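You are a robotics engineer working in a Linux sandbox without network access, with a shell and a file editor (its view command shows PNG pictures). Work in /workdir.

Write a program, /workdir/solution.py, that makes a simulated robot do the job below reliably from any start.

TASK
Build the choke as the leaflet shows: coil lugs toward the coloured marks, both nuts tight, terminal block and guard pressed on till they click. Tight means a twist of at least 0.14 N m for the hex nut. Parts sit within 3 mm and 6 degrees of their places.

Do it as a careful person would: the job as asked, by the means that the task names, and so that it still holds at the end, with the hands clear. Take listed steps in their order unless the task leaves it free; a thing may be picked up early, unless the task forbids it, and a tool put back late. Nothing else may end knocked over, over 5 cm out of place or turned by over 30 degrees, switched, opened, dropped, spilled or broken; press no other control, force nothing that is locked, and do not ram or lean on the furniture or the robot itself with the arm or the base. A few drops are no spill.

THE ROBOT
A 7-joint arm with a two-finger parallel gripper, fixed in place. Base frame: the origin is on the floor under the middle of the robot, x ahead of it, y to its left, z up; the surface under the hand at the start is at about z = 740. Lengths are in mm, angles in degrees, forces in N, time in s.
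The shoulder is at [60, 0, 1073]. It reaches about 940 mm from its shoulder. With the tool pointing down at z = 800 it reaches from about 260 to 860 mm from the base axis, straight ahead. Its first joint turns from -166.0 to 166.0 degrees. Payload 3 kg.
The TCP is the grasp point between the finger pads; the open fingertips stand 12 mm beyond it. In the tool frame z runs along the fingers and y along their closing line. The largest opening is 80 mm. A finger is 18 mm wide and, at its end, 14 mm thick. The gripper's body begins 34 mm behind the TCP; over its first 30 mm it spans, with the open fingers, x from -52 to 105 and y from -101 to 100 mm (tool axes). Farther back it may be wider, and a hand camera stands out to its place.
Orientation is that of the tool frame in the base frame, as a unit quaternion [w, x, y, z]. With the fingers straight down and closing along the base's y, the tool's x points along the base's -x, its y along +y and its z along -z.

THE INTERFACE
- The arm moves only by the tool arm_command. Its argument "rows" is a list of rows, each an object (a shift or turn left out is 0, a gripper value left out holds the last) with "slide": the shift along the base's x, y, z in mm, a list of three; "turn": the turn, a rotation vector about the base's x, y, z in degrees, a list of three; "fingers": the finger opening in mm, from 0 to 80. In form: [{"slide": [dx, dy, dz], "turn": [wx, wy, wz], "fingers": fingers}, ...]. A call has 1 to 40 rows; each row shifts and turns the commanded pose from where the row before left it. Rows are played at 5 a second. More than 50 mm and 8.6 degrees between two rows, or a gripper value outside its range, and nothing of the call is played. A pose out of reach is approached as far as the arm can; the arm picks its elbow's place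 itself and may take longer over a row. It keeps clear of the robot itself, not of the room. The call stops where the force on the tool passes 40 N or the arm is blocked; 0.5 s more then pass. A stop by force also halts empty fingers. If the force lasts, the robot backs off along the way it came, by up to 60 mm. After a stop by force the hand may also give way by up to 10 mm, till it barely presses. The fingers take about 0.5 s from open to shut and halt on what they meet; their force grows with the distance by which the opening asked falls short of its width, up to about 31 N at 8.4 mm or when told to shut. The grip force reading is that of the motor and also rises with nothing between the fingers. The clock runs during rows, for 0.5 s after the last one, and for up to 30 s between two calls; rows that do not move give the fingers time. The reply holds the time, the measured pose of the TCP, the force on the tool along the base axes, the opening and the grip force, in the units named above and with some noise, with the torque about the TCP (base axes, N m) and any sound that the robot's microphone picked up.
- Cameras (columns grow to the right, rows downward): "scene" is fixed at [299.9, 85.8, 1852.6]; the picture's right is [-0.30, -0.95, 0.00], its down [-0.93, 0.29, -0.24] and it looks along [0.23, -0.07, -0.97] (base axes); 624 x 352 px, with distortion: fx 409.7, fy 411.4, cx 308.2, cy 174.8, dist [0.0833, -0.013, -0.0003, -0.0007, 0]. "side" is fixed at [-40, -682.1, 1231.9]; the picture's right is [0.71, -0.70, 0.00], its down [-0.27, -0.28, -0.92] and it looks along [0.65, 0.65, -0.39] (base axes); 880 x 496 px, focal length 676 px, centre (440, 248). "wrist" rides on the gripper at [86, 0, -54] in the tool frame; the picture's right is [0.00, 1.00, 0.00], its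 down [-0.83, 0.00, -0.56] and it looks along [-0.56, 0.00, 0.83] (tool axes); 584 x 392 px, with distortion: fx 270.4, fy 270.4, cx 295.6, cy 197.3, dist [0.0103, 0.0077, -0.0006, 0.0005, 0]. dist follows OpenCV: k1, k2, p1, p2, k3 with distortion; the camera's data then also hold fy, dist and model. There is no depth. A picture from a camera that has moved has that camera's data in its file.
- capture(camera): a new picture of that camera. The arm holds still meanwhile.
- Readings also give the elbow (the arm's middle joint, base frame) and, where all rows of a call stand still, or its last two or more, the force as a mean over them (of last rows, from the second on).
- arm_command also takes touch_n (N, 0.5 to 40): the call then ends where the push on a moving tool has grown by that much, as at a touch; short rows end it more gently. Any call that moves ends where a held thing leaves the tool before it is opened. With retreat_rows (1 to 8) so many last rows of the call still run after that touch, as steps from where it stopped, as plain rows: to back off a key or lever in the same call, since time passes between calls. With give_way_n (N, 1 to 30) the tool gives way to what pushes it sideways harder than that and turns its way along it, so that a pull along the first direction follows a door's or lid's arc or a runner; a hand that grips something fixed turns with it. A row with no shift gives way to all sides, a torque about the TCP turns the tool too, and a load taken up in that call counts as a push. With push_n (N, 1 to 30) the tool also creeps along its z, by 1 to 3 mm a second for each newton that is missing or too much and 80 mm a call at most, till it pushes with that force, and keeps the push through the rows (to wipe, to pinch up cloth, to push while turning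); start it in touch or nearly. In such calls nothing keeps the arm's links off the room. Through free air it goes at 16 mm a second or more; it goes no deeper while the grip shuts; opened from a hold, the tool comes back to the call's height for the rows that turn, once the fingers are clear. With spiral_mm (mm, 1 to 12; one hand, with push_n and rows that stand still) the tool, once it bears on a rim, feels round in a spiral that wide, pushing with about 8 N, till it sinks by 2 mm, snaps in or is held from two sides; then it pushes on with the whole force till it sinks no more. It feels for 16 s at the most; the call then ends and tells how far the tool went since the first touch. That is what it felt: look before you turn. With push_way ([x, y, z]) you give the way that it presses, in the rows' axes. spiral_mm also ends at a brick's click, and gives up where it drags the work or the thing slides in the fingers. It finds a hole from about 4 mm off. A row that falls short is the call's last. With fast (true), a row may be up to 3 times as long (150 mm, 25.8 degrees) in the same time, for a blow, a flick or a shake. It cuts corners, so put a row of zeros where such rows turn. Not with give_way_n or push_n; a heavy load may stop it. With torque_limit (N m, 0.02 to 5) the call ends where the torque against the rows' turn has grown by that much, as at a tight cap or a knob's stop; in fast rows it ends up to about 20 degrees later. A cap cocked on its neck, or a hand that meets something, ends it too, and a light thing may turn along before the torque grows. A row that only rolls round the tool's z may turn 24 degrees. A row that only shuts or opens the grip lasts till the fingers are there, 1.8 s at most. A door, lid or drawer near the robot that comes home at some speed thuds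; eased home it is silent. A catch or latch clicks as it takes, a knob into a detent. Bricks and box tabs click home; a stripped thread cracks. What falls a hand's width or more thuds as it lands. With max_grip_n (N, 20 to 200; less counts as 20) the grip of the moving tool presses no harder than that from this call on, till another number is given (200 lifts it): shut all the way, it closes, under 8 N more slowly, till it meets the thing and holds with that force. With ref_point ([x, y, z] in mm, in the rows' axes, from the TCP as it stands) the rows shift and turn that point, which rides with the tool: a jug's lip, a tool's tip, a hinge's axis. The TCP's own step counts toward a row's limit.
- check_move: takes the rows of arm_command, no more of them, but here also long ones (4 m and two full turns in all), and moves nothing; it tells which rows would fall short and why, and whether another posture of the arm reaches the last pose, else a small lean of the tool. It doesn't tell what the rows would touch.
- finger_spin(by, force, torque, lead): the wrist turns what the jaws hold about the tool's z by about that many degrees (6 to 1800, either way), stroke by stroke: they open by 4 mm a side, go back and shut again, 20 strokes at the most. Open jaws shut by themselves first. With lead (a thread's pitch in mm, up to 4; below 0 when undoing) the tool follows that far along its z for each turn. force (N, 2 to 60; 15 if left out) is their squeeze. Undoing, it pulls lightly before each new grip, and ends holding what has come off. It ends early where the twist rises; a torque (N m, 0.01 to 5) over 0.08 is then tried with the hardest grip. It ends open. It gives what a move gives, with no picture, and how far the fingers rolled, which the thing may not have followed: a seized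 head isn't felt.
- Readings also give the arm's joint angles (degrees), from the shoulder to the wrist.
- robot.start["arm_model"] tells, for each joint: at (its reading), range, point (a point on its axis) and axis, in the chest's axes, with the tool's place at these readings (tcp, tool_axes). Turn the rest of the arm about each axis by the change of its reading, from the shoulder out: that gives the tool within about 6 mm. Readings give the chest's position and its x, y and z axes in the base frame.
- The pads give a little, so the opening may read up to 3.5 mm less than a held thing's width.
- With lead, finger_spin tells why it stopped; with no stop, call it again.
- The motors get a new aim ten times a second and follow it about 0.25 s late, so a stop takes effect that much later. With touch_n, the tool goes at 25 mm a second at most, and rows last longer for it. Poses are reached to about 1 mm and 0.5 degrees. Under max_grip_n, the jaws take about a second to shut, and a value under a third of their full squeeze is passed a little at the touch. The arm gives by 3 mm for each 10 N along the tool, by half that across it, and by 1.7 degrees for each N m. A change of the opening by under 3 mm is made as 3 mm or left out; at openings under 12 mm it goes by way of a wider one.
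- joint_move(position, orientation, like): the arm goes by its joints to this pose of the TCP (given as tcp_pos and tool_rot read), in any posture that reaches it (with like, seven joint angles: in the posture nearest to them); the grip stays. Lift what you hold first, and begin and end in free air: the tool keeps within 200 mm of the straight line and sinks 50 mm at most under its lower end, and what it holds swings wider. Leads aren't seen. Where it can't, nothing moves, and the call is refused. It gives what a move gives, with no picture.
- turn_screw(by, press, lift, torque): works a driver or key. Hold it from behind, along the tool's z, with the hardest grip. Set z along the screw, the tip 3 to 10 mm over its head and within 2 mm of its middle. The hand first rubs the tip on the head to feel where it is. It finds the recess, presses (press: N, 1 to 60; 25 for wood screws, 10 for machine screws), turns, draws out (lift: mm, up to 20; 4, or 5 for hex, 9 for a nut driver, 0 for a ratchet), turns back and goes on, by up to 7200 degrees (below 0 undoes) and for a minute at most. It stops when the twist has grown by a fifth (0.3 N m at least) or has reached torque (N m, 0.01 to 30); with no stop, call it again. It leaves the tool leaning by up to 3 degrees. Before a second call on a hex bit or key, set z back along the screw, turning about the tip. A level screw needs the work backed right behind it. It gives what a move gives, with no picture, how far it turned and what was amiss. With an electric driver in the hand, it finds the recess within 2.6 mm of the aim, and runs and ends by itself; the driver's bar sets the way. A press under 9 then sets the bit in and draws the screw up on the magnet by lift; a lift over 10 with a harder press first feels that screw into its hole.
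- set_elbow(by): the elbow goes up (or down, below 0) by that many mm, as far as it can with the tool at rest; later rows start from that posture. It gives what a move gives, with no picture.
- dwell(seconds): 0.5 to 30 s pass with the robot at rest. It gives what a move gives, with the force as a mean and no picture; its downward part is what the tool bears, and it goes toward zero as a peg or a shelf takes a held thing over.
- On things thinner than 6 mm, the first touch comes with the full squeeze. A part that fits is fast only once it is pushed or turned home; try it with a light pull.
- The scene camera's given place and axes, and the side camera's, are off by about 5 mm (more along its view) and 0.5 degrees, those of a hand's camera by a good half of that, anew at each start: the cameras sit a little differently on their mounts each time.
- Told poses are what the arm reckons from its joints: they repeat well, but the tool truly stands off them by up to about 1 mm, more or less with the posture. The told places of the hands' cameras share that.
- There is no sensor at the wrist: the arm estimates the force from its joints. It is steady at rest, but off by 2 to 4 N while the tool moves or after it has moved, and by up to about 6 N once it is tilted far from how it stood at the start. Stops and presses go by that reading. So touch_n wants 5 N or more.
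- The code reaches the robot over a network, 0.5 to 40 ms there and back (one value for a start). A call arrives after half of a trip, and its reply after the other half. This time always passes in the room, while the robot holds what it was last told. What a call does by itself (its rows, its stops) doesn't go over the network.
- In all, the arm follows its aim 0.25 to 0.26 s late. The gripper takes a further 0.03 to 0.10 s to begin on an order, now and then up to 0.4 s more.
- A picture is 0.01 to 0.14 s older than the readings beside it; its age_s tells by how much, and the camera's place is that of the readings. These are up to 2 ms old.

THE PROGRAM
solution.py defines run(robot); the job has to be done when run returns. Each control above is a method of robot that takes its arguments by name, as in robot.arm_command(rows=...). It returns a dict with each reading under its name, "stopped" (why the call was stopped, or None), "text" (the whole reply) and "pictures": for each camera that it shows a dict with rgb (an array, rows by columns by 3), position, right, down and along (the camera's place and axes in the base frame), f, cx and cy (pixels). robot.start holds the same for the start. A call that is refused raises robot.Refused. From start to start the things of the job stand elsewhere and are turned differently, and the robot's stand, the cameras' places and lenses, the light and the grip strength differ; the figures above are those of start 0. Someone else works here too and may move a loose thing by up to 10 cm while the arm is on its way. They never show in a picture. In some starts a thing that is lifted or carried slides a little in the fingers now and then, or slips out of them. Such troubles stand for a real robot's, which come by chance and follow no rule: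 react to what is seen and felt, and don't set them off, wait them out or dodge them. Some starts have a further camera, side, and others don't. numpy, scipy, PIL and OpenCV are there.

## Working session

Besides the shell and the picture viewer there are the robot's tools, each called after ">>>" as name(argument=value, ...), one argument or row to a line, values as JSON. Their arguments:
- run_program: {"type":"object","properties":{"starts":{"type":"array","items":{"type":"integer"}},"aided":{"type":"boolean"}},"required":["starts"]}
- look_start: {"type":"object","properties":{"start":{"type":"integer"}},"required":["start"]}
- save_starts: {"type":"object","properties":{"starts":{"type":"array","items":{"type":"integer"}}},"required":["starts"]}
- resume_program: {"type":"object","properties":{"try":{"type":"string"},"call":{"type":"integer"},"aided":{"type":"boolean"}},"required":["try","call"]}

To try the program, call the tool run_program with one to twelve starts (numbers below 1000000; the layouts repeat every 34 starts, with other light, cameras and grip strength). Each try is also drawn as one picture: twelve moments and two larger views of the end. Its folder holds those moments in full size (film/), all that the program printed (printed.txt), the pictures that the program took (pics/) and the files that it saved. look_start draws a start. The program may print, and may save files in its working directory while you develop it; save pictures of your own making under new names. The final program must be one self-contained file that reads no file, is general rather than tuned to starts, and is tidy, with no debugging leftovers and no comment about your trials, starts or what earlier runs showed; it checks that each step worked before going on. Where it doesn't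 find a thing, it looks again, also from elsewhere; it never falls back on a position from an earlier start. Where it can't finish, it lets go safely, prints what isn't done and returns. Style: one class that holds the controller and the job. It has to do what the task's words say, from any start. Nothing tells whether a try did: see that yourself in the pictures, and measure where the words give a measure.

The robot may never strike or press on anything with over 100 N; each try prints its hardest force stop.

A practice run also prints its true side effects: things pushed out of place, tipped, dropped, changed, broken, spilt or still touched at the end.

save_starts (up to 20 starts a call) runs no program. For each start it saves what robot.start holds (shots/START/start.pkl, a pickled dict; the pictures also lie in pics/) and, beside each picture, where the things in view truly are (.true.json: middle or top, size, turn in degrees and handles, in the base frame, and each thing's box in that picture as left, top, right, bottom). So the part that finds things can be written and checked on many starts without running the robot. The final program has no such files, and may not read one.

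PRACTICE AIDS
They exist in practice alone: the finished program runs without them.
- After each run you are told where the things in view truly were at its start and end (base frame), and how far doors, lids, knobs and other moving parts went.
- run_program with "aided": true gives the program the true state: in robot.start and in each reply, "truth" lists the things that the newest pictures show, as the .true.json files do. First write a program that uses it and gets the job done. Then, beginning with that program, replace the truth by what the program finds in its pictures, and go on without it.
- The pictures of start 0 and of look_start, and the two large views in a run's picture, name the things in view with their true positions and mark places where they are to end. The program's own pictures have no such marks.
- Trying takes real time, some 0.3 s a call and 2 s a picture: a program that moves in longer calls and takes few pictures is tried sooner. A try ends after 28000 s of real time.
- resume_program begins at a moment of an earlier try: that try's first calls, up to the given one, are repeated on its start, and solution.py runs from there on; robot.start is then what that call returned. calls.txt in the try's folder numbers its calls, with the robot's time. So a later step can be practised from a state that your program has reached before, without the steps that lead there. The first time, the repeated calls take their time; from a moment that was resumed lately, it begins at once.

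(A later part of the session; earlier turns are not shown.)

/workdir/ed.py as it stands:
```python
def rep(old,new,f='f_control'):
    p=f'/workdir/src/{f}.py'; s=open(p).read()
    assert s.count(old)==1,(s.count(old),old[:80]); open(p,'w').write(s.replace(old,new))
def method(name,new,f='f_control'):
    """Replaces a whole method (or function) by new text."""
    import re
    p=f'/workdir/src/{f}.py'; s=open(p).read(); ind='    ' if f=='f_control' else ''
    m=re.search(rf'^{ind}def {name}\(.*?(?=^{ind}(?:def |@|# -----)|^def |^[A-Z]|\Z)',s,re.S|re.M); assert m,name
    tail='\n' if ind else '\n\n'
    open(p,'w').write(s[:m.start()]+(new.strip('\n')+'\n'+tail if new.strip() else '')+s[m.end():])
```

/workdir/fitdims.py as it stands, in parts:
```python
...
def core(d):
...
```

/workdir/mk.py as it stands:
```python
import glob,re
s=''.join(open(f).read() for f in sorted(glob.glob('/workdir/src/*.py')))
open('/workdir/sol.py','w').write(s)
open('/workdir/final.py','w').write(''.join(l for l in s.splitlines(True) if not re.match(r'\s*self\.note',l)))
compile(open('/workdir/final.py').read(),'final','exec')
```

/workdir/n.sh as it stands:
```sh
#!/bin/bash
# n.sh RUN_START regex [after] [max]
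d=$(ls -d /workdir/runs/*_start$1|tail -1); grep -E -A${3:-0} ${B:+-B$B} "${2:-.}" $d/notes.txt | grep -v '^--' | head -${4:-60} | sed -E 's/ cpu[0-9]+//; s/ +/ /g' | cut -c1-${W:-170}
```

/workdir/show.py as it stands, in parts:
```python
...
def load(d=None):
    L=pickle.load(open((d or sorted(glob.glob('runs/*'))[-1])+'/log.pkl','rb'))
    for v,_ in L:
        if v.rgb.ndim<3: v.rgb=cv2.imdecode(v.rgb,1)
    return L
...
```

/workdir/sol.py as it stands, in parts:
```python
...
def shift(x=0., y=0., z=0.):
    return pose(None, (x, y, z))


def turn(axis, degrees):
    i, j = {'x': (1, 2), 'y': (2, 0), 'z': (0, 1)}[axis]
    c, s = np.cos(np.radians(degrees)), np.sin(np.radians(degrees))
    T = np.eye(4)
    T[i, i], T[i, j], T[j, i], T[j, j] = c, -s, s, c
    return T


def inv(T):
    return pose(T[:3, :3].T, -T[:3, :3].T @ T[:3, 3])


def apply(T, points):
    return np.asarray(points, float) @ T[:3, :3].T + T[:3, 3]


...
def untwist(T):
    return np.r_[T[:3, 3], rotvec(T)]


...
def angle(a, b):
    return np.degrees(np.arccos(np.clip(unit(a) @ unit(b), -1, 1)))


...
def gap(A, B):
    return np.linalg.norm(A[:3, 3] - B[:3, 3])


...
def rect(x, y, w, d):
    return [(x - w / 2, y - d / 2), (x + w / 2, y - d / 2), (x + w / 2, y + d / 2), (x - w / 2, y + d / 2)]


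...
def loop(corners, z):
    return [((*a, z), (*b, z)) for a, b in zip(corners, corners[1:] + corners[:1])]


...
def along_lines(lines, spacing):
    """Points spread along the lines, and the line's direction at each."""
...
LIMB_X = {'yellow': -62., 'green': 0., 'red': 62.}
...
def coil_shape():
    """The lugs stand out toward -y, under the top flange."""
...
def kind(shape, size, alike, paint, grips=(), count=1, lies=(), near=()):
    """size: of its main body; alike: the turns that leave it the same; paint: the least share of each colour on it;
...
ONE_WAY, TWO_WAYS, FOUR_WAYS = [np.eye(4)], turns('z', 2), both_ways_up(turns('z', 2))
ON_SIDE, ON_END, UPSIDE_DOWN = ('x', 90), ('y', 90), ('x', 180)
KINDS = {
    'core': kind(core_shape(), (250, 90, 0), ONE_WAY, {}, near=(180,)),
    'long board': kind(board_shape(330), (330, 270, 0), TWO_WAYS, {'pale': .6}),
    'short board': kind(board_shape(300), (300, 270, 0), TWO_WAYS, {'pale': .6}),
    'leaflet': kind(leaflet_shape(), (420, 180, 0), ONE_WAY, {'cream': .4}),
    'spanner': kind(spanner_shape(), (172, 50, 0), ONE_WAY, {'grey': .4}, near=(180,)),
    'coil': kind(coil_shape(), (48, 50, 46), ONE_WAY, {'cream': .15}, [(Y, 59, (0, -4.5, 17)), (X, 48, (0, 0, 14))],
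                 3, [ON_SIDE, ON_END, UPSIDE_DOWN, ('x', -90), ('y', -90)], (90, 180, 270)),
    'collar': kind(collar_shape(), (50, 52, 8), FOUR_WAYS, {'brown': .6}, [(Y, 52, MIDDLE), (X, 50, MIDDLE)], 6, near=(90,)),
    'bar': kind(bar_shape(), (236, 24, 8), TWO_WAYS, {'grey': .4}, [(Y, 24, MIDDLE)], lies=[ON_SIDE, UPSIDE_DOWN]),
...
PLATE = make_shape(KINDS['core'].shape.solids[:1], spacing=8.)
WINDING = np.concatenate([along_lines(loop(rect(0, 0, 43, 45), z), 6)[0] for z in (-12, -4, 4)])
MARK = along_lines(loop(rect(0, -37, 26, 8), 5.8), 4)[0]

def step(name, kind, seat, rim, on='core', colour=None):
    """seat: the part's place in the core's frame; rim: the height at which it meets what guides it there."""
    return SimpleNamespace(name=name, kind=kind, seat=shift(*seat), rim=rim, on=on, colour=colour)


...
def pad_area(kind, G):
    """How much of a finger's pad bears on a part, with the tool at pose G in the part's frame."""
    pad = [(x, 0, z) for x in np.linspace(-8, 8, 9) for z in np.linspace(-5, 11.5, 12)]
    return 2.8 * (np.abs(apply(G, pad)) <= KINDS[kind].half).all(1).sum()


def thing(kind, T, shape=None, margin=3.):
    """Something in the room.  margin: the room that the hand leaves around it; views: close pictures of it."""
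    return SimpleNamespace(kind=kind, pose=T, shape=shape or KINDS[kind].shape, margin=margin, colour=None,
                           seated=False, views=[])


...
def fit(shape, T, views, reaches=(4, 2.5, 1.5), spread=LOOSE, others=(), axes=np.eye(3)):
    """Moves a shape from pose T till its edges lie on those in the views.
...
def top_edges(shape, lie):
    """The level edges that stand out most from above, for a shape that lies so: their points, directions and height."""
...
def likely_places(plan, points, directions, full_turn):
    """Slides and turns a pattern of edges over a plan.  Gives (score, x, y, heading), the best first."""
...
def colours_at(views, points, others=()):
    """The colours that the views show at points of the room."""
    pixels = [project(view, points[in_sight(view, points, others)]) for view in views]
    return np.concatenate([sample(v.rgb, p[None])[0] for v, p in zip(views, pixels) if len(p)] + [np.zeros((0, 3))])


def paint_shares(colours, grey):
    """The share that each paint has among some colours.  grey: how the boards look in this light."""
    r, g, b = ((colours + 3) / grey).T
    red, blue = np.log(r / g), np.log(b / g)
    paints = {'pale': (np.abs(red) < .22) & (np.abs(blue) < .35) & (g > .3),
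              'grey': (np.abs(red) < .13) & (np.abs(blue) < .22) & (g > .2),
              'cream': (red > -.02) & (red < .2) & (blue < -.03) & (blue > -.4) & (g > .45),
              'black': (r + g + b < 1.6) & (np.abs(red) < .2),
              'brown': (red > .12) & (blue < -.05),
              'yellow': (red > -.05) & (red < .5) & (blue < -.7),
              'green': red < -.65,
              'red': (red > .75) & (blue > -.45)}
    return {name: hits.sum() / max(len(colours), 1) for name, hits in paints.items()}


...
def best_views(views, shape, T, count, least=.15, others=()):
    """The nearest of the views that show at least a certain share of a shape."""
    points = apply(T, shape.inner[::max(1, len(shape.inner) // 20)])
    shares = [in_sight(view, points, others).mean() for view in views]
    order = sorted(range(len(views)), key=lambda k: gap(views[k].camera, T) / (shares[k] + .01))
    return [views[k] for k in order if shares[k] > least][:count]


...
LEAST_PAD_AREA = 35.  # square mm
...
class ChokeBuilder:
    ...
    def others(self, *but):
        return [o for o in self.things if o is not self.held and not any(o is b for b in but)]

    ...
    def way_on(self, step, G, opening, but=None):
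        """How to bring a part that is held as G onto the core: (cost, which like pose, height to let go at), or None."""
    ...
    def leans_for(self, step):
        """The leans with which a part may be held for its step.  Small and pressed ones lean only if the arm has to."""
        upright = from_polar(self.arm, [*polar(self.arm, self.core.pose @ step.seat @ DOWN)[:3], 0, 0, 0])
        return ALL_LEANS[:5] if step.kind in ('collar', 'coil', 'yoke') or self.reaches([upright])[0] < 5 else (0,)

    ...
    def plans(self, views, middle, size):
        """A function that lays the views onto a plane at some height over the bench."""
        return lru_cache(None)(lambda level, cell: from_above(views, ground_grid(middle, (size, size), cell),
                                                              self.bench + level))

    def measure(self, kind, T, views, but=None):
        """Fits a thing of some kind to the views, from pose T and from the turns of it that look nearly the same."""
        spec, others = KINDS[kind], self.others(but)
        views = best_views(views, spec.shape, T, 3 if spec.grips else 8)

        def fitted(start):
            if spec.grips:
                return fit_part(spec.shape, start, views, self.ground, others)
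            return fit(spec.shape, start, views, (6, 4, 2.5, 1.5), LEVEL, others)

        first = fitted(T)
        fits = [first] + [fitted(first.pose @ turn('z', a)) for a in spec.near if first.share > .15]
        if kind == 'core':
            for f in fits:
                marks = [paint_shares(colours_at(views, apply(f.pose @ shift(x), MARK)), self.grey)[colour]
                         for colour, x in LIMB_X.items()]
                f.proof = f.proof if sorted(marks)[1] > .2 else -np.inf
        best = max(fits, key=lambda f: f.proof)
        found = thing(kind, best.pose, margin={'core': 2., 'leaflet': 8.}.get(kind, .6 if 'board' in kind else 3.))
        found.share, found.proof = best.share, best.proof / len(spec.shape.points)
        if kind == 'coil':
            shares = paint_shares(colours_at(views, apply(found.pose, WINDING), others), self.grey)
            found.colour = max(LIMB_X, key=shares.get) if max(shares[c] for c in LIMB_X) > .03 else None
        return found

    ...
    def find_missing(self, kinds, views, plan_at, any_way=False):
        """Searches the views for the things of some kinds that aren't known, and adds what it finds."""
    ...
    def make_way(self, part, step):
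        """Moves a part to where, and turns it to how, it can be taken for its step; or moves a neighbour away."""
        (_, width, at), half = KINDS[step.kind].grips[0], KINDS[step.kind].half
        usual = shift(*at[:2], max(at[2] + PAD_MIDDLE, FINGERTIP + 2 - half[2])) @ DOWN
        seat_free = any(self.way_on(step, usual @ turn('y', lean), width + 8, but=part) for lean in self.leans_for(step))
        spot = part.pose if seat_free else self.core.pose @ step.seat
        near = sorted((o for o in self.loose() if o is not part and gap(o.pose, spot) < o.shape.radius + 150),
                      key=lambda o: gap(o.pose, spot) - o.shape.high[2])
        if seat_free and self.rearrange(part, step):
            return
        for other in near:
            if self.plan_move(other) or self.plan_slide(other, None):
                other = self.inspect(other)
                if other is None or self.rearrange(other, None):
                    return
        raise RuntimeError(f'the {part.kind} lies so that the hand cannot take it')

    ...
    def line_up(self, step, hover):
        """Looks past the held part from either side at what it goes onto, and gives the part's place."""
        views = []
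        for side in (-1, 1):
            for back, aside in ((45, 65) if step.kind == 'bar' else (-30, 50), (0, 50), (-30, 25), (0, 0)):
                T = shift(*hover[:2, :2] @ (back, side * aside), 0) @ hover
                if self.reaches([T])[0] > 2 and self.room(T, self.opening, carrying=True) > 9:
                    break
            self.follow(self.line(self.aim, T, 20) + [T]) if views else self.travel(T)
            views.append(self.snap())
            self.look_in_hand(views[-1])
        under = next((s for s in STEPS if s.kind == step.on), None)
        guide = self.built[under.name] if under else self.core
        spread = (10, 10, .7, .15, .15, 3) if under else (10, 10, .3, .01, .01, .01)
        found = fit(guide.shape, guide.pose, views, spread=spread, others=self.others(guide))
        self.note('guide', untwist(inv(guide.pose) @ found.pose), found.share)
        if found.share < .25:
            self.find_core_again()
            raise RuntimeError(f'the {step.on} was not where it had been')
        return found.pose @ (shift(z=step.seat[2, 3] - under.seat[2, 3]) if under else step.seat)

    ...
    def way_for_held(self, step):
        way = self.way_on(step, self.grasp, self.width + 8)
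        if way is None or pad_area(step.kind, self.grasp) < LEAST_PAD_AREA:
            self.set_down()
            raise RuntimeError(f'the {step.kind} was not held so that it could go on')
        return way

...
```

View /workdir/v/a.png

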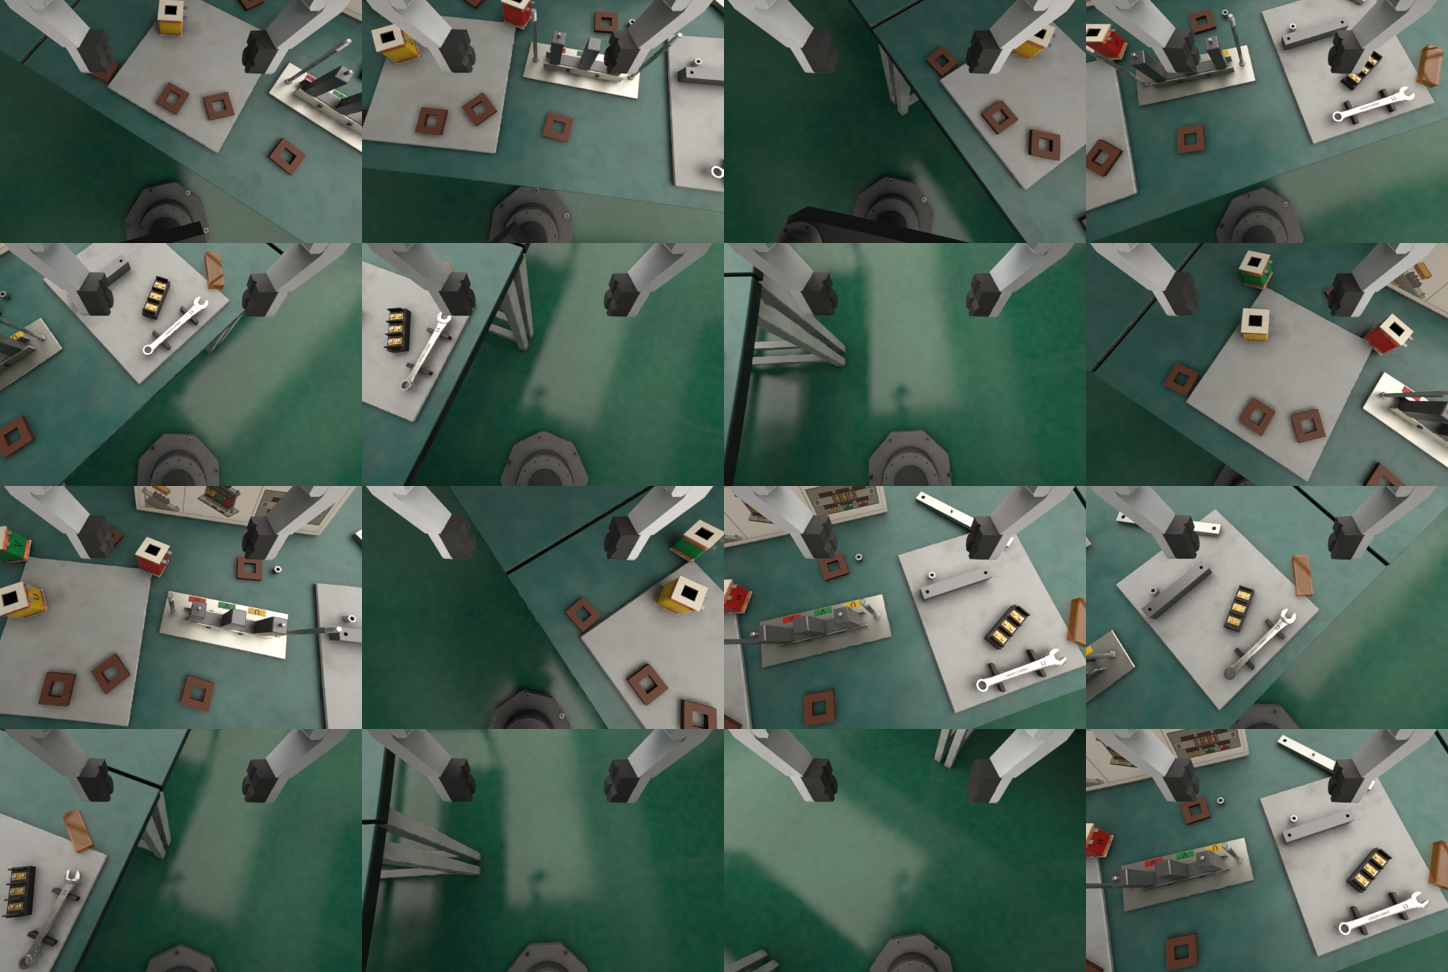

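```bash
cd /workdir && export OMP_NUM_THREADS=1 OPENBLAS_NUM_THREADS=1 && cat > x.py <<'E'
from show import *
import dev,pickle
np.set_printoptions(suppress=True,precision=2,linewidth=200)
class R: pass
r=R(); r.start=pickle.load(open('shots/0/start.pkl','rb'))
class B(ChokeBuilder):
    def note(self,*w): pass
    def measure(self,kind,T,views,but=None):
        o=super().measure(kind,T,views,but)
        if gap(o.pose,P)<60:
            V=best_views(views,o.shape,T,8)
            print('   m',untwist(inv(P)@T)[[0,1,5]],untwist(inv(P)@o.pose)[[0,1,5]],o.share,o.proof,[round(paint_shares(colours_at(V, apply(P @ shift(x), MARK)), self.grey)[c],2) for c,x in LIMB_X.items()])
        return o
L=load('runs/021_start10'); P=shift(481.3,378.2,740)@turn('z',130)
b=B(r)
for k in (1,3,8,10):
    views=[v for v,_ in L[:k+1]]; middle=apply(views[-1].camera,(0,-100,345)); b.things=[]
    pa=b.plans(views,middle,900); pts,d,level=top_edges(KINDS['core'].shape,np.eye(4)); print(k,level)
    lp=likely_places(pa(8*round(level/8),2),pts,d,180); print([(i,np.round(l,2)) for i,l in enumerate(lp[:150]) if np.hypot(l[1]-481,l[2]-378)<20][:2], np.round(lp[0],2))
    b.find_missing(['core'],views,pa); print(len(b.things))
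E
python x.py; B=5 W=200 ./n.sh 7 "passed its" 3 20
```

```text
1 5.8
[(0, array([  0.43, 480.63, 375.92, 130.71]))] [  0.43 480.63 375.92 130.71]
   m [-1.32  1.98  0.71] [-0.73  1.65 -0.05] 0.6414565871131251 -inf [np.float64(0.0), np.float64(0.0), np.float64(0.0)]
   m [35.56  2.37  0.71] [35.36  2.1  -0.33] 0.21721021789988657 -inf [np.float64(0.0), np.float64(0.0), np.float64(0.0)]
0
3 5.8
[(0, array([  0.5 , 480.14, 377.84, 130.71]))] [  0.5  480.14 377.84 130.71]
   m [0.47 1.12 0.71] [-0.61  1.37 -0.14] 0.5442855453710107 -inf [np.float64(0.25), np.float64(0.0), np.float64(0.0)]
   m [34.52  1.26  0.71] [34.68  1.21 -0.01] 0.19964737862756324 -inf [np.float64(0.25), np.float64(0.0), np.float64(0.0)]
   m [-20.79   0.68   0.71] [-22.3    1.29   0.43] 0.2298162612190395 -inf [np.float64(0.25), np.float64(0.0), np.float64(0.0)]
0
8 5.8
[(0, array([  0.74, 480.47, 378.07, 130.71])), (2, array([  0.48, 492.47, 364.07, 130.71]))] [  0.74 480.47 378.07 130.71]
   m [0.43 0.72 0.71] [-0.45  1.47  0.12] 0.5490820242599993 -inf [np.float64(0.33), np.float64(0.0), np.float64(0.07)]
   m [37.31  1.11  0.71] [38.94  1.21 -0.18] 0.24376727302896356 -inf [np.float64(0.31), np.float64(0.0), np.float64(0.07)]
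   m [-18.     0.53   0.71] [-19.78   1.22   0.37] 0.20081859335159816 -inf [np.float64(0.33), np.float64(0.0), np.float64(0.07)]
   m [-36.44   0.33   0.71] [-36.46   1.6    0.3 ] 0.21459960065623648 -inf [np.float64(0.33), np.float64(0.0), np.float64(0.07)]
0
10 5.8
[(0, array([  0.76, 480.31, 378.51, 130.71]))] [  0.76 480.31 378.51 130.71]
   m [0.87 0.56 0.71] [-0.34  1.09 -0.07] 0.49100684462079586 -inf [np.float64(0.44), np.float64(0.21), np.float64(0.19)]
   m [37.75  0.95  0.71] [38.96  0.84 -0.11] 0.23696617696388086 -inf [np.float64(0.46), np.float64(0.21), np.float64(0.19)]
   m [-36.     0.18   0.71] [-36.11   1.09   0.22] 0.20042631013052659 -inf [np.float64(0.44), np.float64(0.21), np.float64(0.19)]
0
647 c416 v119 inspect nut None [-0.23 -0.52 0.01 0. -0.03 -1.45] 0.63 ((1.00 0.25) (1.00 0.25))
647 c416 v119 direct None
647 c416 v119 move nut (13 -10 27 [0. 0. 1.] [ 36.28 564.83 762.16 123.72 8.32 5.55])
650 c418 v120 before grasp [-0.21 0.09 0.31 -0.09 -0.05 -0.7 ] 0.64
655 c422 v120 grip 12.50 32.30
670 c428 v120 stop stopped in row 1: passed its limit at 40 N (the readings are from after the stop) [515.6 334. 761.5] (-1.80 0.50 0.60) [ -9. 48. 42. 115. -38. 40. -103.]
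675 c430 v121 inspect nut None [ 0.43 -0.26 0.06 0.02 0.01 -118.9 ] 0.61 ((1.00 0.24) (1.00 0.24))
678 c432 v122 inspect nut None [ 0.21 -0.05 -0.35 -0.03 -0.02 -59.89] 0.54 ((1.00 0.40) (1.00 0.40))
680 c433 v122 posture [ -0. 29. 35. 123. -29. 35. -50.] [ 34. 24. 2. 125. -1. 31. -70.] [ 0.05 -0.07 -0.24 0.25 -0.05 -0.07] None
862 c578 v147 inspect block None [-0.11 0.01 -0.21 -0.12 0.01 0.01] 0.55 ((1.00 0.44) (1.00 0.44) (1.00 0.14))
868 c580 v148 inspect block None [ 0.04 0.08 0.15 0.25 0. -0.02] 0.59 ((1.00 0.74) (1.00 0.74) (1.00 0.26))
868 c580 v148 direct None
868 c580 v148 move block (32 -10 46 [0. 0. 1.] [ 36.31 565.04 762.19 163.69 2.81 9.6 ])
878 c582 v149 before grasp [-0.02 0.04 -0.06 -0.16 -0.04 0.02] 0.56
882 c585 v149 stop stopped in row 6: passed its limit at 40 N (the readings are from after the stop) [407.1 -44.2 754.2] (-1.00 -1.00 0.30) [ -1. 18. -5. 156. 6. 16. -184.]
883 c586 v149 grip 31.70 32.10
894 c590 v149 stop stopped in row 6: changed by as much as was asked [513.2 334.6 762.5] (-1.10 -1.10 0.90) [ 25. 37. 10. 114. -6. 39. -161.]
902 c594 v150 inspect block None [-0.51 -0.17 -0.39 -0.23 0.03 0.23] 0.56 ((1.00 0.23) (1.00 0.23))
```

```bash
cd /workdir && export OMP_NUM_THREADS=1 OPENBLAS_NUM_THREADS=1 && cat > x.py <<'E'
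from show import *
import dev,pickle
np.set_printoptions(suppress=True,precision=1,linewidth=200)
for d in sorted(glob.glob('runs/02[01]_*')):
    L=pickle.load(open(d+'/log.pkl','rb')); P=next(t[1] for _,T in L[::-1] for t in T if t[0]=='core')
    V=[v for v,_ in L[:4]]
    for v in V: v.rgb=cv2.imdecode(v.rgb,1)
    out=[]
    for F in (P,P@turn('z',180)):
      for c,x in LIMB_X.items():
        pts=apply(F@shift(x),MARK); C=colours_at(V,pts,[thing('core',P)]); n=len(colours_at(V,pts))
        r,g,b=((C+3)/np.array([130,127,121])).T
        out.append(f"{len(C)}/{n}:{np.median(np.log(r/g)):.1f},{np.median(np.log(b/g)):.1f}" if len(C) else '-')
    print(d[5:],' '.join(out))
E
python x.py 2>&1 | tail -24
```

```text
020_start1 - - - - - -
020_start13 - - - - - -
020_start14 - - - - - -
020_start22 - - - - - -
020_start26 - - - - - -
020_start27 - - - - - -
020_start28 - - - - - -
020_start30 - - - - - -
020_start32 - - - - - -
020_start5 - - - - - -
020_start6 - - - - - -
020_start8 - - - - - -
021_start10 - - - - - -
021_start11 - - - - - -
021_start12 - - - - - -
021_start15 - - - - - -
021_start16 - - - - - -
021_start17 - - - - - -
021_start18 - - - - - -
021_start2 - - - - - -
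021_start3 - - - - - -
021_start4 - - - - - -
021_start7 - - - - - -
021_start9 - - - - - -
```

```bash
cd /workdir && export OMP_NUM_THREADS=1 OPENBLAS_NUM_THREADS=1 && sed -i 's/pts=apply(F@shift(x),MARK)/pts=apply(F@shift(x,0,1),MARK)/' x.py && python x.py 2>&1 | tail -24
```

```text
020_start1 64/64:0.2,-0.8 48/48:-0.5,-0.4 48/48:0.7,-0.0 21/47:0.0,-0.0 26/48:0.0,-0.0 26/53:0.0,-0.0
020_start13 48/48:0.1,-0.8 32/32:-0.7,-0.4 32/32:0.3,0.0 6/16:-0.0,0.0 7/32:-0.0,0.0 14/48:-0.0,0.0
020_start14 59/64:0.2,-0.7 54/64:-0.4,-0.3 47/63:0.7,-0.1 36/48:0.0,-0.1 38/58:0.0,-0.1 39/48:0.0,-0.1
020_start22 64/64:0.2,-1.0 61/61:-0.6,-0.5 48/48:0.8,-0.1 36/44:0.0,-0.1 34/48:0.0,-0.1 25/48:0.0,-0.1
020_start26 48/48:0.2,-0.9 48/48:-0.5,-0.5 54/54:0.7,-0.1 9/32:0.0,-0.1 24/48:0.0,-0.1 16/24:0.0,-0.1
020_start27 29/45:0.0,-0.2 42/48:-0.2,-0.1 58/64:0.4,0.0 32/48:-0.0,-0.0 43/48:-0.0,-0.0 30/44:-0.0,-0.0
020_start28 48/48:0.2,-1.1 48/48:-0.6,-0.5 60/60:0.9,-0.1 17/48:0.0,-0.1 17/48:0.0,-0.1 10/38:0.0,-0.1
020_start30 48/48:0.2,-0.8 48/48:-0.5,-0.4 64/64:0.7,-0.1 15/48:-0.0,-0.0 23/48:-0.0,-0.1 25/48:-0.0,-0.1
020_start32 48/48:0.1,-0.5 64/64:-0.5,-0.3 64/64:0.6,-0.0 40/64:-0.0,-0.0 38/55:-0.0,-0.0 31/48:-0.0,-0.0
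020_start5 54/54:0.2,-0.8 48/48:-0.6,-0.4 48/48:0.7,-0.0 17/32:0.0,-0.0 21/48:0.0,-0.0 12/32:0.0,-0.0
020_start6 31/48:0.2,-0.7 34/48:-0.3,-0.4 16/16:0.9,-0.2 32/32:0.1,-0.2 46/48:0.1,-0.2 43/48:0.1,-0.2
020_start8 64/64:0.2,-0.8 48/48:-0.5,-0.4 48/48:0.8,-0.1 26/48:0.0,-0.1 26/48:0.0,-0.1 13/47:0.0,-0.1
021_start10 4/16:0.2,-0.8 14/32:-0.2,-0.2 9/37:0.4,-0.0 48/48:0.0,-0.1 48/48:0.0,-0.0 44/44:0.0,-0.0
021_start11 48/48:0.2,-0.8 48/48:-0.5,-0.4 48/48:0.7,-0.0 11/32:0.0,-0.0 22/48:0.0,-0.0 13/32:0.0,-0.0
021_start12 48/48:0.2,-0.9 48/48:-0.5,-0.4 48/48:0.7,-0.0 16/48:-0.0,-0.1 21/48:-0.0,-0.1 18/48:-0.0,-0.1
021_start15 64/64:0.2,-0.9 48/48:-0.6,-0.4 48/48:0.9,-0.1 26/48:0.0,-0.0 23/48:0.0,-0.0 16/48:0.0,-0.1
021_start16 48/48:0.2,-1.0 41/41:-0.7,-0.5 16/16:0.8,-0.0 3/16:-0.0,-0.0 17/36:-0.0,-0.1 15/48:-0.0,-0.1
021_start17 48/48:0.2,-0.9 48/48:-0.5,-0.4 63/63:0.8,-0.0 23/48:0.0,-0.0 15/48:0.0,-0.0 9/41:0.0,-0.0
021_start18 32/32:0.1,-0.6 43/43:-0.5,-0.3 48/48:0.7,-0.0 9/32:-0.0,0.0 15/43:-0.0,-0.0 15/32:-0.0,-0.0
021_start2 15/32:0.1,-0.3 10/32:-0.2,-0.1 7/32:0.2,-0.0 48/48:-0.0,-0.1 51/51:-0.0,-0.1 61/61:-0.0,-0.0
021_start3 57/57:0.2,-0.8 48/48:-0.5,-0.4 48/48:0.7,-0.0 13/32:-0.0,0.0 20/48:-0.1,0.0 15/32:-0.1,-0.1
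021_start4 32/32:0.2,-1.0 48/48:-0.5,-0.5 32/32:0.7,-0.1 12/32:-0.1,-0.1 16/48:-0.0,-0.1 15/32:0.0,-0.1
021_start7 48/48:0.2,-1.0 48/48:-0.6,-0.5 48/48:0.8,-0.1 19/43:0.0,-0.1 19/48:0.0,-0.1 13/32:0.0,-0.1
021_start9 64/64:0.2,-0.9 48/48:-0.5,-0.5 48/48:0.8,-0.1 19/48:-0.0,-0.1 23/48:-0.0,-0.1 22/48:-0.0,-0.1
```

```bash
cd /workdir && export OMP_NUM_THREADS=1 OPENBLAS_NUM_THREADS=1 && cat > x.py <<'E'
from show import *
import dev,pickle
for d in sorted(glob.glob('runs/02[01]_*'))[::2]:
    L=pickle.load(open(d+'/log.pkl','rb')); S=pickle.load(open(d+'/states.pkl','rb')); s=list(S.values())[0]
    k=next(i for i,(v,T) in enumerate(L) if len(T)>15); V=[v for v,_ in L[:k]]
    for v in V: v.rgb=cv2.imdecode(v.rgb,1)
    O=[thing(o['kind'],o['pose']) for o in s['things']]; out=[]
    for o,q in sorted(zip(s['things'],O),key=lambda p:str(p[0]['colour'])):
        if o['kind']=='coil':
          out.append(str(o['colour']))
          for W in ([v] for v in best_views(V,q.shape,q.pose,3)):
            C=colours_at(W,apply(q.pose,WINDING),[p for p in O if p is not q])
            Pw=apply(q.pose,WINDING*(1.1,1.1,1)); C2=colours_at(W,Pw,O)
            def h(C):
                if not len(C): return '-'
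                r,g,b=((C+3)/s['grey']).T; t=np.median(np.log(r/g))+1j*np.median(np.log(b/g)); return f"{np.angle(t,True):.0f}/{abs(t):.1f}"
            out.append(h(C)+'|'+h(C2))
    print(d[9:],' '.join(out))
E
python x.py 2>&1 | tail -24
```

```text
start1 green -51/0.1|- -90/0.1|-148/1.1 -137/0.9|-135/0.9 red -49/0.1|-31/0.1 -19/0.2|-8/0.5 -6/0.7|-4/1.1 yellow -61/0.2|-79/0.4 -53/0.1|-81/1.1 -66/0.2|-83/1.8
start14 green -87/0.1|-92/0.2 -70/0.1|-135/0.7 -138/0.7|-146/0.9 red -12/0.3|-6/0.7 -54/0.1|-13/0.2 -26/0.1|-6/0.7 yellow -65/0.1|-63/0.1 -64/0.1|-77/0.7 -60/0.1|-83/1.7
start26 green -60/0.1|-142/0.5 -103/0.5|-141/0.8 -142/0.5|-146/0.7 red -42/0.1|-9/0.1 -7/0.4|-4/0.6 -5/1.2|-4/1.1 yellow -75/0.7|-76/0.9 -80/1.2|-83/1.6 -80/1.2|-80/1.2
start28 green -96/0.3|-156/1.5 -61/0.1|-155/1.2 -63/0.1|-157/1.6 red -50/0.1|-3/1.0 -56/0.1|-24/0.1 -6/0.7|-4/1.1 yellow -68/0.1|-83/1.9 -65/0.2|-79/1.1 -80/1.2|-83/1.6
start32 green -54/0.1|- -57/0.1|-110/0.4 -82/0.3|-153/1.3 red -10/0.5|-6/0.9 -16/0.3|-6/0.8 -52/0.1|-6/1.1 yellow -64/0.3|-57/0.2 -57/0.1|-80/1.2 -81/1.4|-80/1.3
start6 green -93/0.3|-150/1.3 -129/0.7|-124/0.7 -149/1.2|-152/1.4 red -48/0.1|-4/0.7 -50/0.1|-4/1.1 -7/0.5|-7/0.8 yellow -53/0.1|-80/1.2 -70/0.5|-79/1.1 -77/0.9|-81/1.4
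start10 green -112/0.3|-145/1.0 -59/0.1|-149/1.1 -142/1.0|-150/1.3 red -18/0.2|-3/1.1 -52/0.1|-9/0.5 -5/0.9|-4/1.1 yellow -56/0.1|-73/0.6 -52/0.1|-77/0.7 -55/0.1|-77/0.9
start12 green -140/0.6|-149/1.0 -66/0.1|-140/0.4 -135/0.4|-133/0.5 red -56/0.1|-10/0.4 -41/0.1|-9/0.3 -19/0.2|-7/1.0 yellow -61/0.1|-58/0.2 -62/0.1|-74/0.7 -74/0.6|-79/1.1
start16 green -85/0.2|-151/1.2 -134/0.5|-149/1.0 -68/0.1|-150/0.8 red -9/0.4|-7/0.7 -16/0.2|-3/1.1 -5/1.3|-5/1.2 yellow -46/0.2|-82/1.6 -81/1.1|-82/1.3 -82/1.5|-83/1.7
start18 green -64/0.1|-148/0.8 -61/0.1|-151/1.3 -|- red -49/0.1|-13/0.4 -10/0.5|-5/1.1 -7/0.6|-6/0.9 yellow -58/0.1|-75/0.7 -60/0.1|-78/0.5 -80/1.3|-78/1.0
start3 green -70/0.1|-99/0.1 -67/0.1|-141/0.9 -122/0.4|-146/0.8 red -66/0.1|-6/1.2 -27/0.2|-8/1.2 -7/0.8|-5/1.2 yellow -65/0.1|-68/0.3 -74/0.6|-77/0.8 -61/0.1|-83/1.6
start7 green -78/0.1|-132/0.4 -124/0.4|-146/1.2 -140/1.1|-128/0.9 red -69/0.1|-36/0.1 -32/0.1|-6/0.7 -6/0.8|-4/1.2 yellow -66/0.1|-69/0.2 -66/0.1|-70/0.3 -82/1.4|-82/1.5
```

```bash
cd /workdir && export OMP_NUM_THREADS=1 OPENBLAS_NUM_THREADS=1 && python - <<'E'
from ed import *
rep("""    'coil': kind(coil_shape(), (48, 50, 46), ONE_WAY, {'cream': .15}, [(Y, 59, (0, -4.5, 17)), (X, 48, (0, 0, 14))],
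                 3, [ON_SIDE, ON_END, UPSIDE_DOWN, ('x', -90), ('y', -90)], (90, 180, 270)),""",
"""    'coil': kind(coil_shape(), (48, 50, 46), ONE_WAY, {'cream': .15},
                 [(Y, 59, (x, -4.5, 17)) for x in (-9, 9)] + [(X, 48, (0, 0, 14))],  # a finger would jam between the lugs
                 3, [ON_SIDE, ON_END, UPSIDE_DOWN, ('x', -90), ('y', -90)], (90, 180, 270)),""",'b_parts')
rep("""WINDING = np.concatenate([along_lines(loop(rect(0, 0, 43, 45), z), 6)[0] for z in (-12, -4, 4)])
MARK = along_lines(loop(rect(0, -37, 26, 8), 5.8), 4)[0]""",
"""WINDING = np.concatenate([along_lines(loop(rect(0, 0, 47.3, 49.5), z), 6)[0] for z in (-12, -4, 4)])
MARK = along_lines(loop(rect(0, -37, 26, 8), 6.8), 4)[0]
HUES = {'yellow': -80., 'green': -145., 'red': -5.}""",'b_parts')
rep("""              'brown': (red > .12) & (blue < -.05),
              'yellow': (red > -.05) & (red < .5) & (blue < -.7),
              'green': red < -.65,
              'red': (red > .75) & (blue > -.45)}
    return {name: hits.sum() / max(len(colours), 1) for name, hits in paints.items()}
""","""              'brown': (red > .12) & (blue < -.05)}
    return {name: hits.sum() / max(len(colours), 1) for name, hits in paints.items()}


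def hues_at(views, points, others, grey):
    \"\"\"How far the colours at some points lean from grey toward yellow, green and red.\"\"\"
    r, g, b = ((colours_at(views, points, others) + 3) / grey).T
    tint = (np.log(r / g) + 1j * np.log(b / g)).sum() / max(len(g), 1)
    return {name: (tint * np.exp(-1j * np.radians(hue))).real for name, hue in HUES.items()}


def shows_marks(views, core, grey):
    \"\"\"Whether the coloured marks are where a core has them, rather than on the other side of its plate.\"\"\"
    contrasts = [np.subtract(*(hues_at(views, apply(core.pose @ shift(x, y), MARK), [core], grey)[colour] for y in (0, 74)))
                 for colour, x in LIMB_X.items()]
    return np.median(contrasts) > .12
""",'c_vision')
rep("""        if kind == 'core':
            for f in fits:
                marks = [paint_shares(colours_at(views, apply(f.pose @ shift(x), MARK)), self.grey)[colour]
                         for colour, x in LIMB_X.items()]
                f.proof = f.proof if sorted(marks)[1] > .2 else -np.inf
""","""        for f in fits:
            if kind == 'core' and not shows_marks(views, thing(kind, f.pose), self.grey):
                f.proof = -np.inf
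""")
rep("""            shares = paint_shares(colours_at(views, apply(found.pose, WINDING), others), self.grey)
            found.colour = max(LIMB_X, key=shares.get) if max(shares[c] for c in LIMB_X) > .03 else None
""","""            hues = hues_at(views, apply(found.pose, WINDING), others + [found], self.grey)
            found.colour = max(hues, key=hues.get) if max(hues.values()) > .25 else None
""")
rep("""        found = fit(guide.shape, guide.pose, views, spread=spread, others=self.others(guide))
""","""        found = fit(guide.shape, guide.pose, views, spread=spread, others=self.others(guide))
        if found.share < .55:
            found = max((fit(guide.shape, guide.pose @ shift(x, y), views, spread=spread, others=self.others(guide))
                         for x in (-2.5, 0, 2.5) for y in (-4, -2, 0, 2, 4)), key=lambda f: f.proof)
""")
rep("pad_area(step.kind, self.grasp) < LEAST_PAD_AREA:","pad_area(step.kind, self.grasp) < LEAST_PAD_AREA / 2:")
rep("""        seat_free = any(self.way_on(step, usual @ turn('y', lean), width + 8, but=part) for lean in self.leans_for(step))""",
"""        seat_free = any(self.way_on(step, usual @ S @ turn('y', lean), width + 8, but=part)
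                        for lean in self.leans_for(step) for S in TWO_WAYS)""")
E
python mk.py; cat > x.py <<'E'
from show import *
import dev,pickle
class R: pass
r=R(); r.start=pickle.load(open('shots/0/start.pkl','rb'))
class B(ChokeBuilder):
    def note(self,*w): pass
for d in sorted(glob.glob('runs/02[01]_*')):
    L=pickle.load(open(d+'/log.pkl','rb')); s=list(pickle.load(open(d+'/states.pkl','rb')).values())[0]; P=s['things'][0]['pose']
    k=next(i for i,(v,T) in enumerate(L) if len(T)>15); V=[v for v,_ in L[:k]]
    for v in V: v.rgb=cv2.imdecode(v.rgb,1)
    b=B(r); out=[]
    for k in range(6):
        views=V[:k+1]; b.find_missing(['core'],views,b.plans(views,apply(views[-1].camera,(0,-100,345)),900))
        if b.things: out.append(f'{k} {untwist(inv(P)@b.things[0].pose)[[0,1,5]].round()} {b.things[0].proof:.2f}'); break
    b.grey=s['grey']; b.things=[thing(o['kind'],o['pose']) for o in s['things']]; b.core=b.things[0]; b.boards=[thing(o['kind'],o['pose']) for o in s['ground']]
    bad=[(o['colour'],c) for o,q in zip(s['things'],b.things) if o['kind']=='coil' for c in [b.measure('coil',q.pose,V,but=q).colour] if c!=o['colour']]
    print(d[9:],out,bad,end=' | ')
E
python x.py; python dry.py 0,11,14,5,26 | cut -c1-200
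```

```text
start1 ['0 [-1.  1.  0.] 0.36'] [] | start13 ['0 [ 4.  3. -0.] 0.24'] [] | start14 ['0 [-3. -5.  0.] 0.17'] [] | start22 ['0 [-2. -0. -0.] 0.20'] [] | start26 ['0 [-1.  2. -0.] 0.37'] [] | start27 ['2 [ 6. -3. -0.] 0.33'] [] | start28 ['0 [2. 1. 0.] 0.31'] [] | start30 ['0 [ 4. -4. -0.] 0.32'] [] | start32 ['1 [ 4.  3. -0.] 0.26'] [] | start5 ['0 [0. 2. 0.] 0.24'] [] | start6 ['2 [-1. -4. -0.] 0.59'] [] | start8 ['0 [-0. -4. -0.] 0.47'] [] | start10 [] [] | start11 ['0 [1. 3. 0.] 0.33'] [] | start12 ['2 [-1. -3.  1.] 0.44'] [] | start15 ['0 [ 2. -1. -0.] 0.39'] [] | start16 ['0 [-0. -1.  1.] 0.18'] [] | start17 ['0 [2. 1. 0.] 0.26'] [] | start18 ['0 [ 2.  3. -0.] 0.41'] [] | start2 [] [] | start3 ['1 [-1. -3.  1.] 0.28'] [] | start4 ['0 [ 1. -3. -0.] 0.28'] [] | start7 ['0 [-0.  0.  0.] 0.19'] [] | start9 ['0 [-3. -2.  0.] 0.30'] [] | 0: cpu 12 motion 488s setbacks 0 collar(50,0)
11: cpu 12 motion 492s setbacks 0 coil(48,0)
14: cpu 14 motion 428s setbacks 2 coil(48,0)
    FAIL upper collar at the red mark: the collar lies so that the hand cannot take it r=242 in core [ 170. -165.    7.] up [0. 0. 1.]
5: cpu 13 motion 503s setbacks 0 collar(50,-10) PUSH block block(32,-32)
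26: cpu 15 motion 567s setbacks 0 coil(59,-25) DRAG collar collar(50,0) nut(15,-18) guard(33,10)Traceback (most recent call last):
  File "<stdin>", line 12, in <module>
  File "/workdir/ed.py", line 3, in rep
    assert s.count(old)==1,(s.count(old),old[:80]); open(p,'w').write(s.replace(old,new))
           ^^^^^^^^^^^^^^^
AssertionError: (0, "              'brown': (red > .12) & (blue < -.05),\n              'yellow': (red")
```

```bash
cd /workdir && export OMP_NUM_THREADS=1 OPENBLAS_NUM_THREADS=1 && grep -c "HUES" src/*.py; grep -n "def paint_shares" src/*.py; python - <<'E'
from ed import *
rep("""              'brown': (red > .12) & (blue < -.05),
              'yellow': (red > -.05) & (red < .5) & (blue < -.7),
              'green': red < -.65,
              'red': (red > .75) & (blue > -.45)}
    return {name: hits.sum() / max(len(colours), 1) for name, hits in paints.items()}
""","""              'brown': (red > .12) & (blue < -.05)}
    return {name: hits.sum() / max(len(colours), 1) for name, hits in paints.items()}


def hues_at(views, points, others, grey):
    \"\"\"How far the colours at some points lean from grey toward yellow, green and red.\"\"\"
    r, g, b = ((colours_at(views, points, others) + 3) / grey).T
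    tint = (np.log(r / g) + 1j * np.log(b / g)).sum() / max(len(g), 1)
    return {name: (tint * np.exp(-1j * np.radians(hue))).real for name, hue in HUES.items()}


def shows_marks(views, core, grey):
    \"\"\"Whether the coloured marks are where a core has them, rather than on the other side of its plate.\"\"\"
    contrasts = [np.subtract(*(hues_at(views, apply(core.pose @ shift(x, y), MARK), [core], grey)[colour] for y in (0, 74)))
                 for colour, x in LIMB_X.items()]
    return np.median(contrasts) > .12
""",'d_search')
rep("""        if kind == 'core':
            for f in fits:
                marks = [paint_shares(colours_at(views, apply(f.pose @ shift(x), MARK)), self.grey)[colour]
                         for colour, x in LIMB_X.items()]
                f.proof = f.proof if sorted(marks)[1] > .2 else -np.inf
""","""        for f in fits:
            if kind == 'core' and not shows_marks(views, thing(kind, f.pose), self.grey):
                f.proof = -np.inf
""")
rep("""            shares = paint_shares(colours_at(views, apply(found.pose, WINDING), others), self.grey)
            found.colour = max(LIMB_X, key=shares.get) if max(shares[c] for c in LIMB_X) > .03 else None
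""","""            hues = hues_at(views, apply(found.pose, WINDING), others + [found], self.grey)
            found.colour = max(hues, key=hues.get) if max(hues.values()) > .25 else None
""")
rep("""        found = fit(guide.shape, guide.pose, views, spread=spread, others=self.others(guide))
""","""        found = fit(guide.shape, guide.pose, views, spread=spread, others=self.others(guide))
        if found.share < .55:
            found = max((fit(guide.shape, guide.pose @ shift(x, y), views, spread=spread, others=self.others(guide))
                         for x in (-2.5, 0, 2.5) for y in (-4, -2, 0, 2, 4)), key=lambda f: f.proof)
""")
rep("pad_area(step.kind, self.grasp) < LEAST_PAD_AREA:","pad_area(step.kind, self.grasp) < LEAST_PAD_AREA / 2:")
rep("""        seat_free = any(self.way_on(step, usual @ turn('y', lean), width + 8, but=part) for lean in self.leans_for(step))""",
"""        seat_free = any(self.way_on(step, usual @ S @ turn('y', lean), width + 8, but=part)
                        for lean in self.leans_for(step) for S in TWO_WAYS)""")
E
python mk.py && python x.py
```

```text
src/a_geometry.py:0
src/b_parts.py:1
src/c_vision.py:0
src/d_search.py:0
src/e_arm.py:0
src/f_control.py:0
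src/d_search.py:83:def paint_shares(colours, grey):
start1 ['0 [-1.  1.  0.] 0.36'] [] | start13 ['0 [ 4.  3. -0.] 0.24'] [] | start14 ['0 [-3. -5.  0.] 0.17'] [] | start22 ['0 [-2. -0. -0.] 0.20'] [] | start26 ['0 [-1.  2. -0.] 0.37'] [] | start27 ['0 [ 5. -3. -0.] 0.24'] [] | start28 ['0 [2. 1. 0.] 0.31'] [] | start30 ['0 [ 4. -4. -0.] 0.32'] [] | start32 ['1 [ 4.  3. -0.] 0.26'] [] | start5 ['0 [0. 2. 0.] 0.24'] [] | start6 ['0 [ 0. -5.  0.] 0.40'] [] | start8 ['0 [-0. -4. -0.] 0.47'] [] | start10 ['0 [-1.  3. -1.] 0.24'] [] | start11 ['0 [1. 3. 0.] 0.33'] [] | start12 ['1 [-1. -4.  0.] 0.40'] [] | start15 ['0 [ 2. -1. -0.] 0.39'] [] | start16 ['0 [-0. -1.  1.] 0.18'] [] | start17 ['0 [2. 1. 0.] 0.26'] [] | start18 ['0 [ 2.  3. -0.] 0.41'] [] | start2 ['0 [-1.  3.  0.] 0.23'] [] | start3 ['1 [-1. -3.  1.] 0.28'] [] | start4 ['2 [-0. -4. -0.] 0.25'] [] | start7 ['0 [-0.  0.  0.] 0.19'] [] | start9 ['0 [-3. -2.  0.] 0.30'] [] | 
```

```bash
cd /workdir && python mk.py
```

```text
(no output)
```

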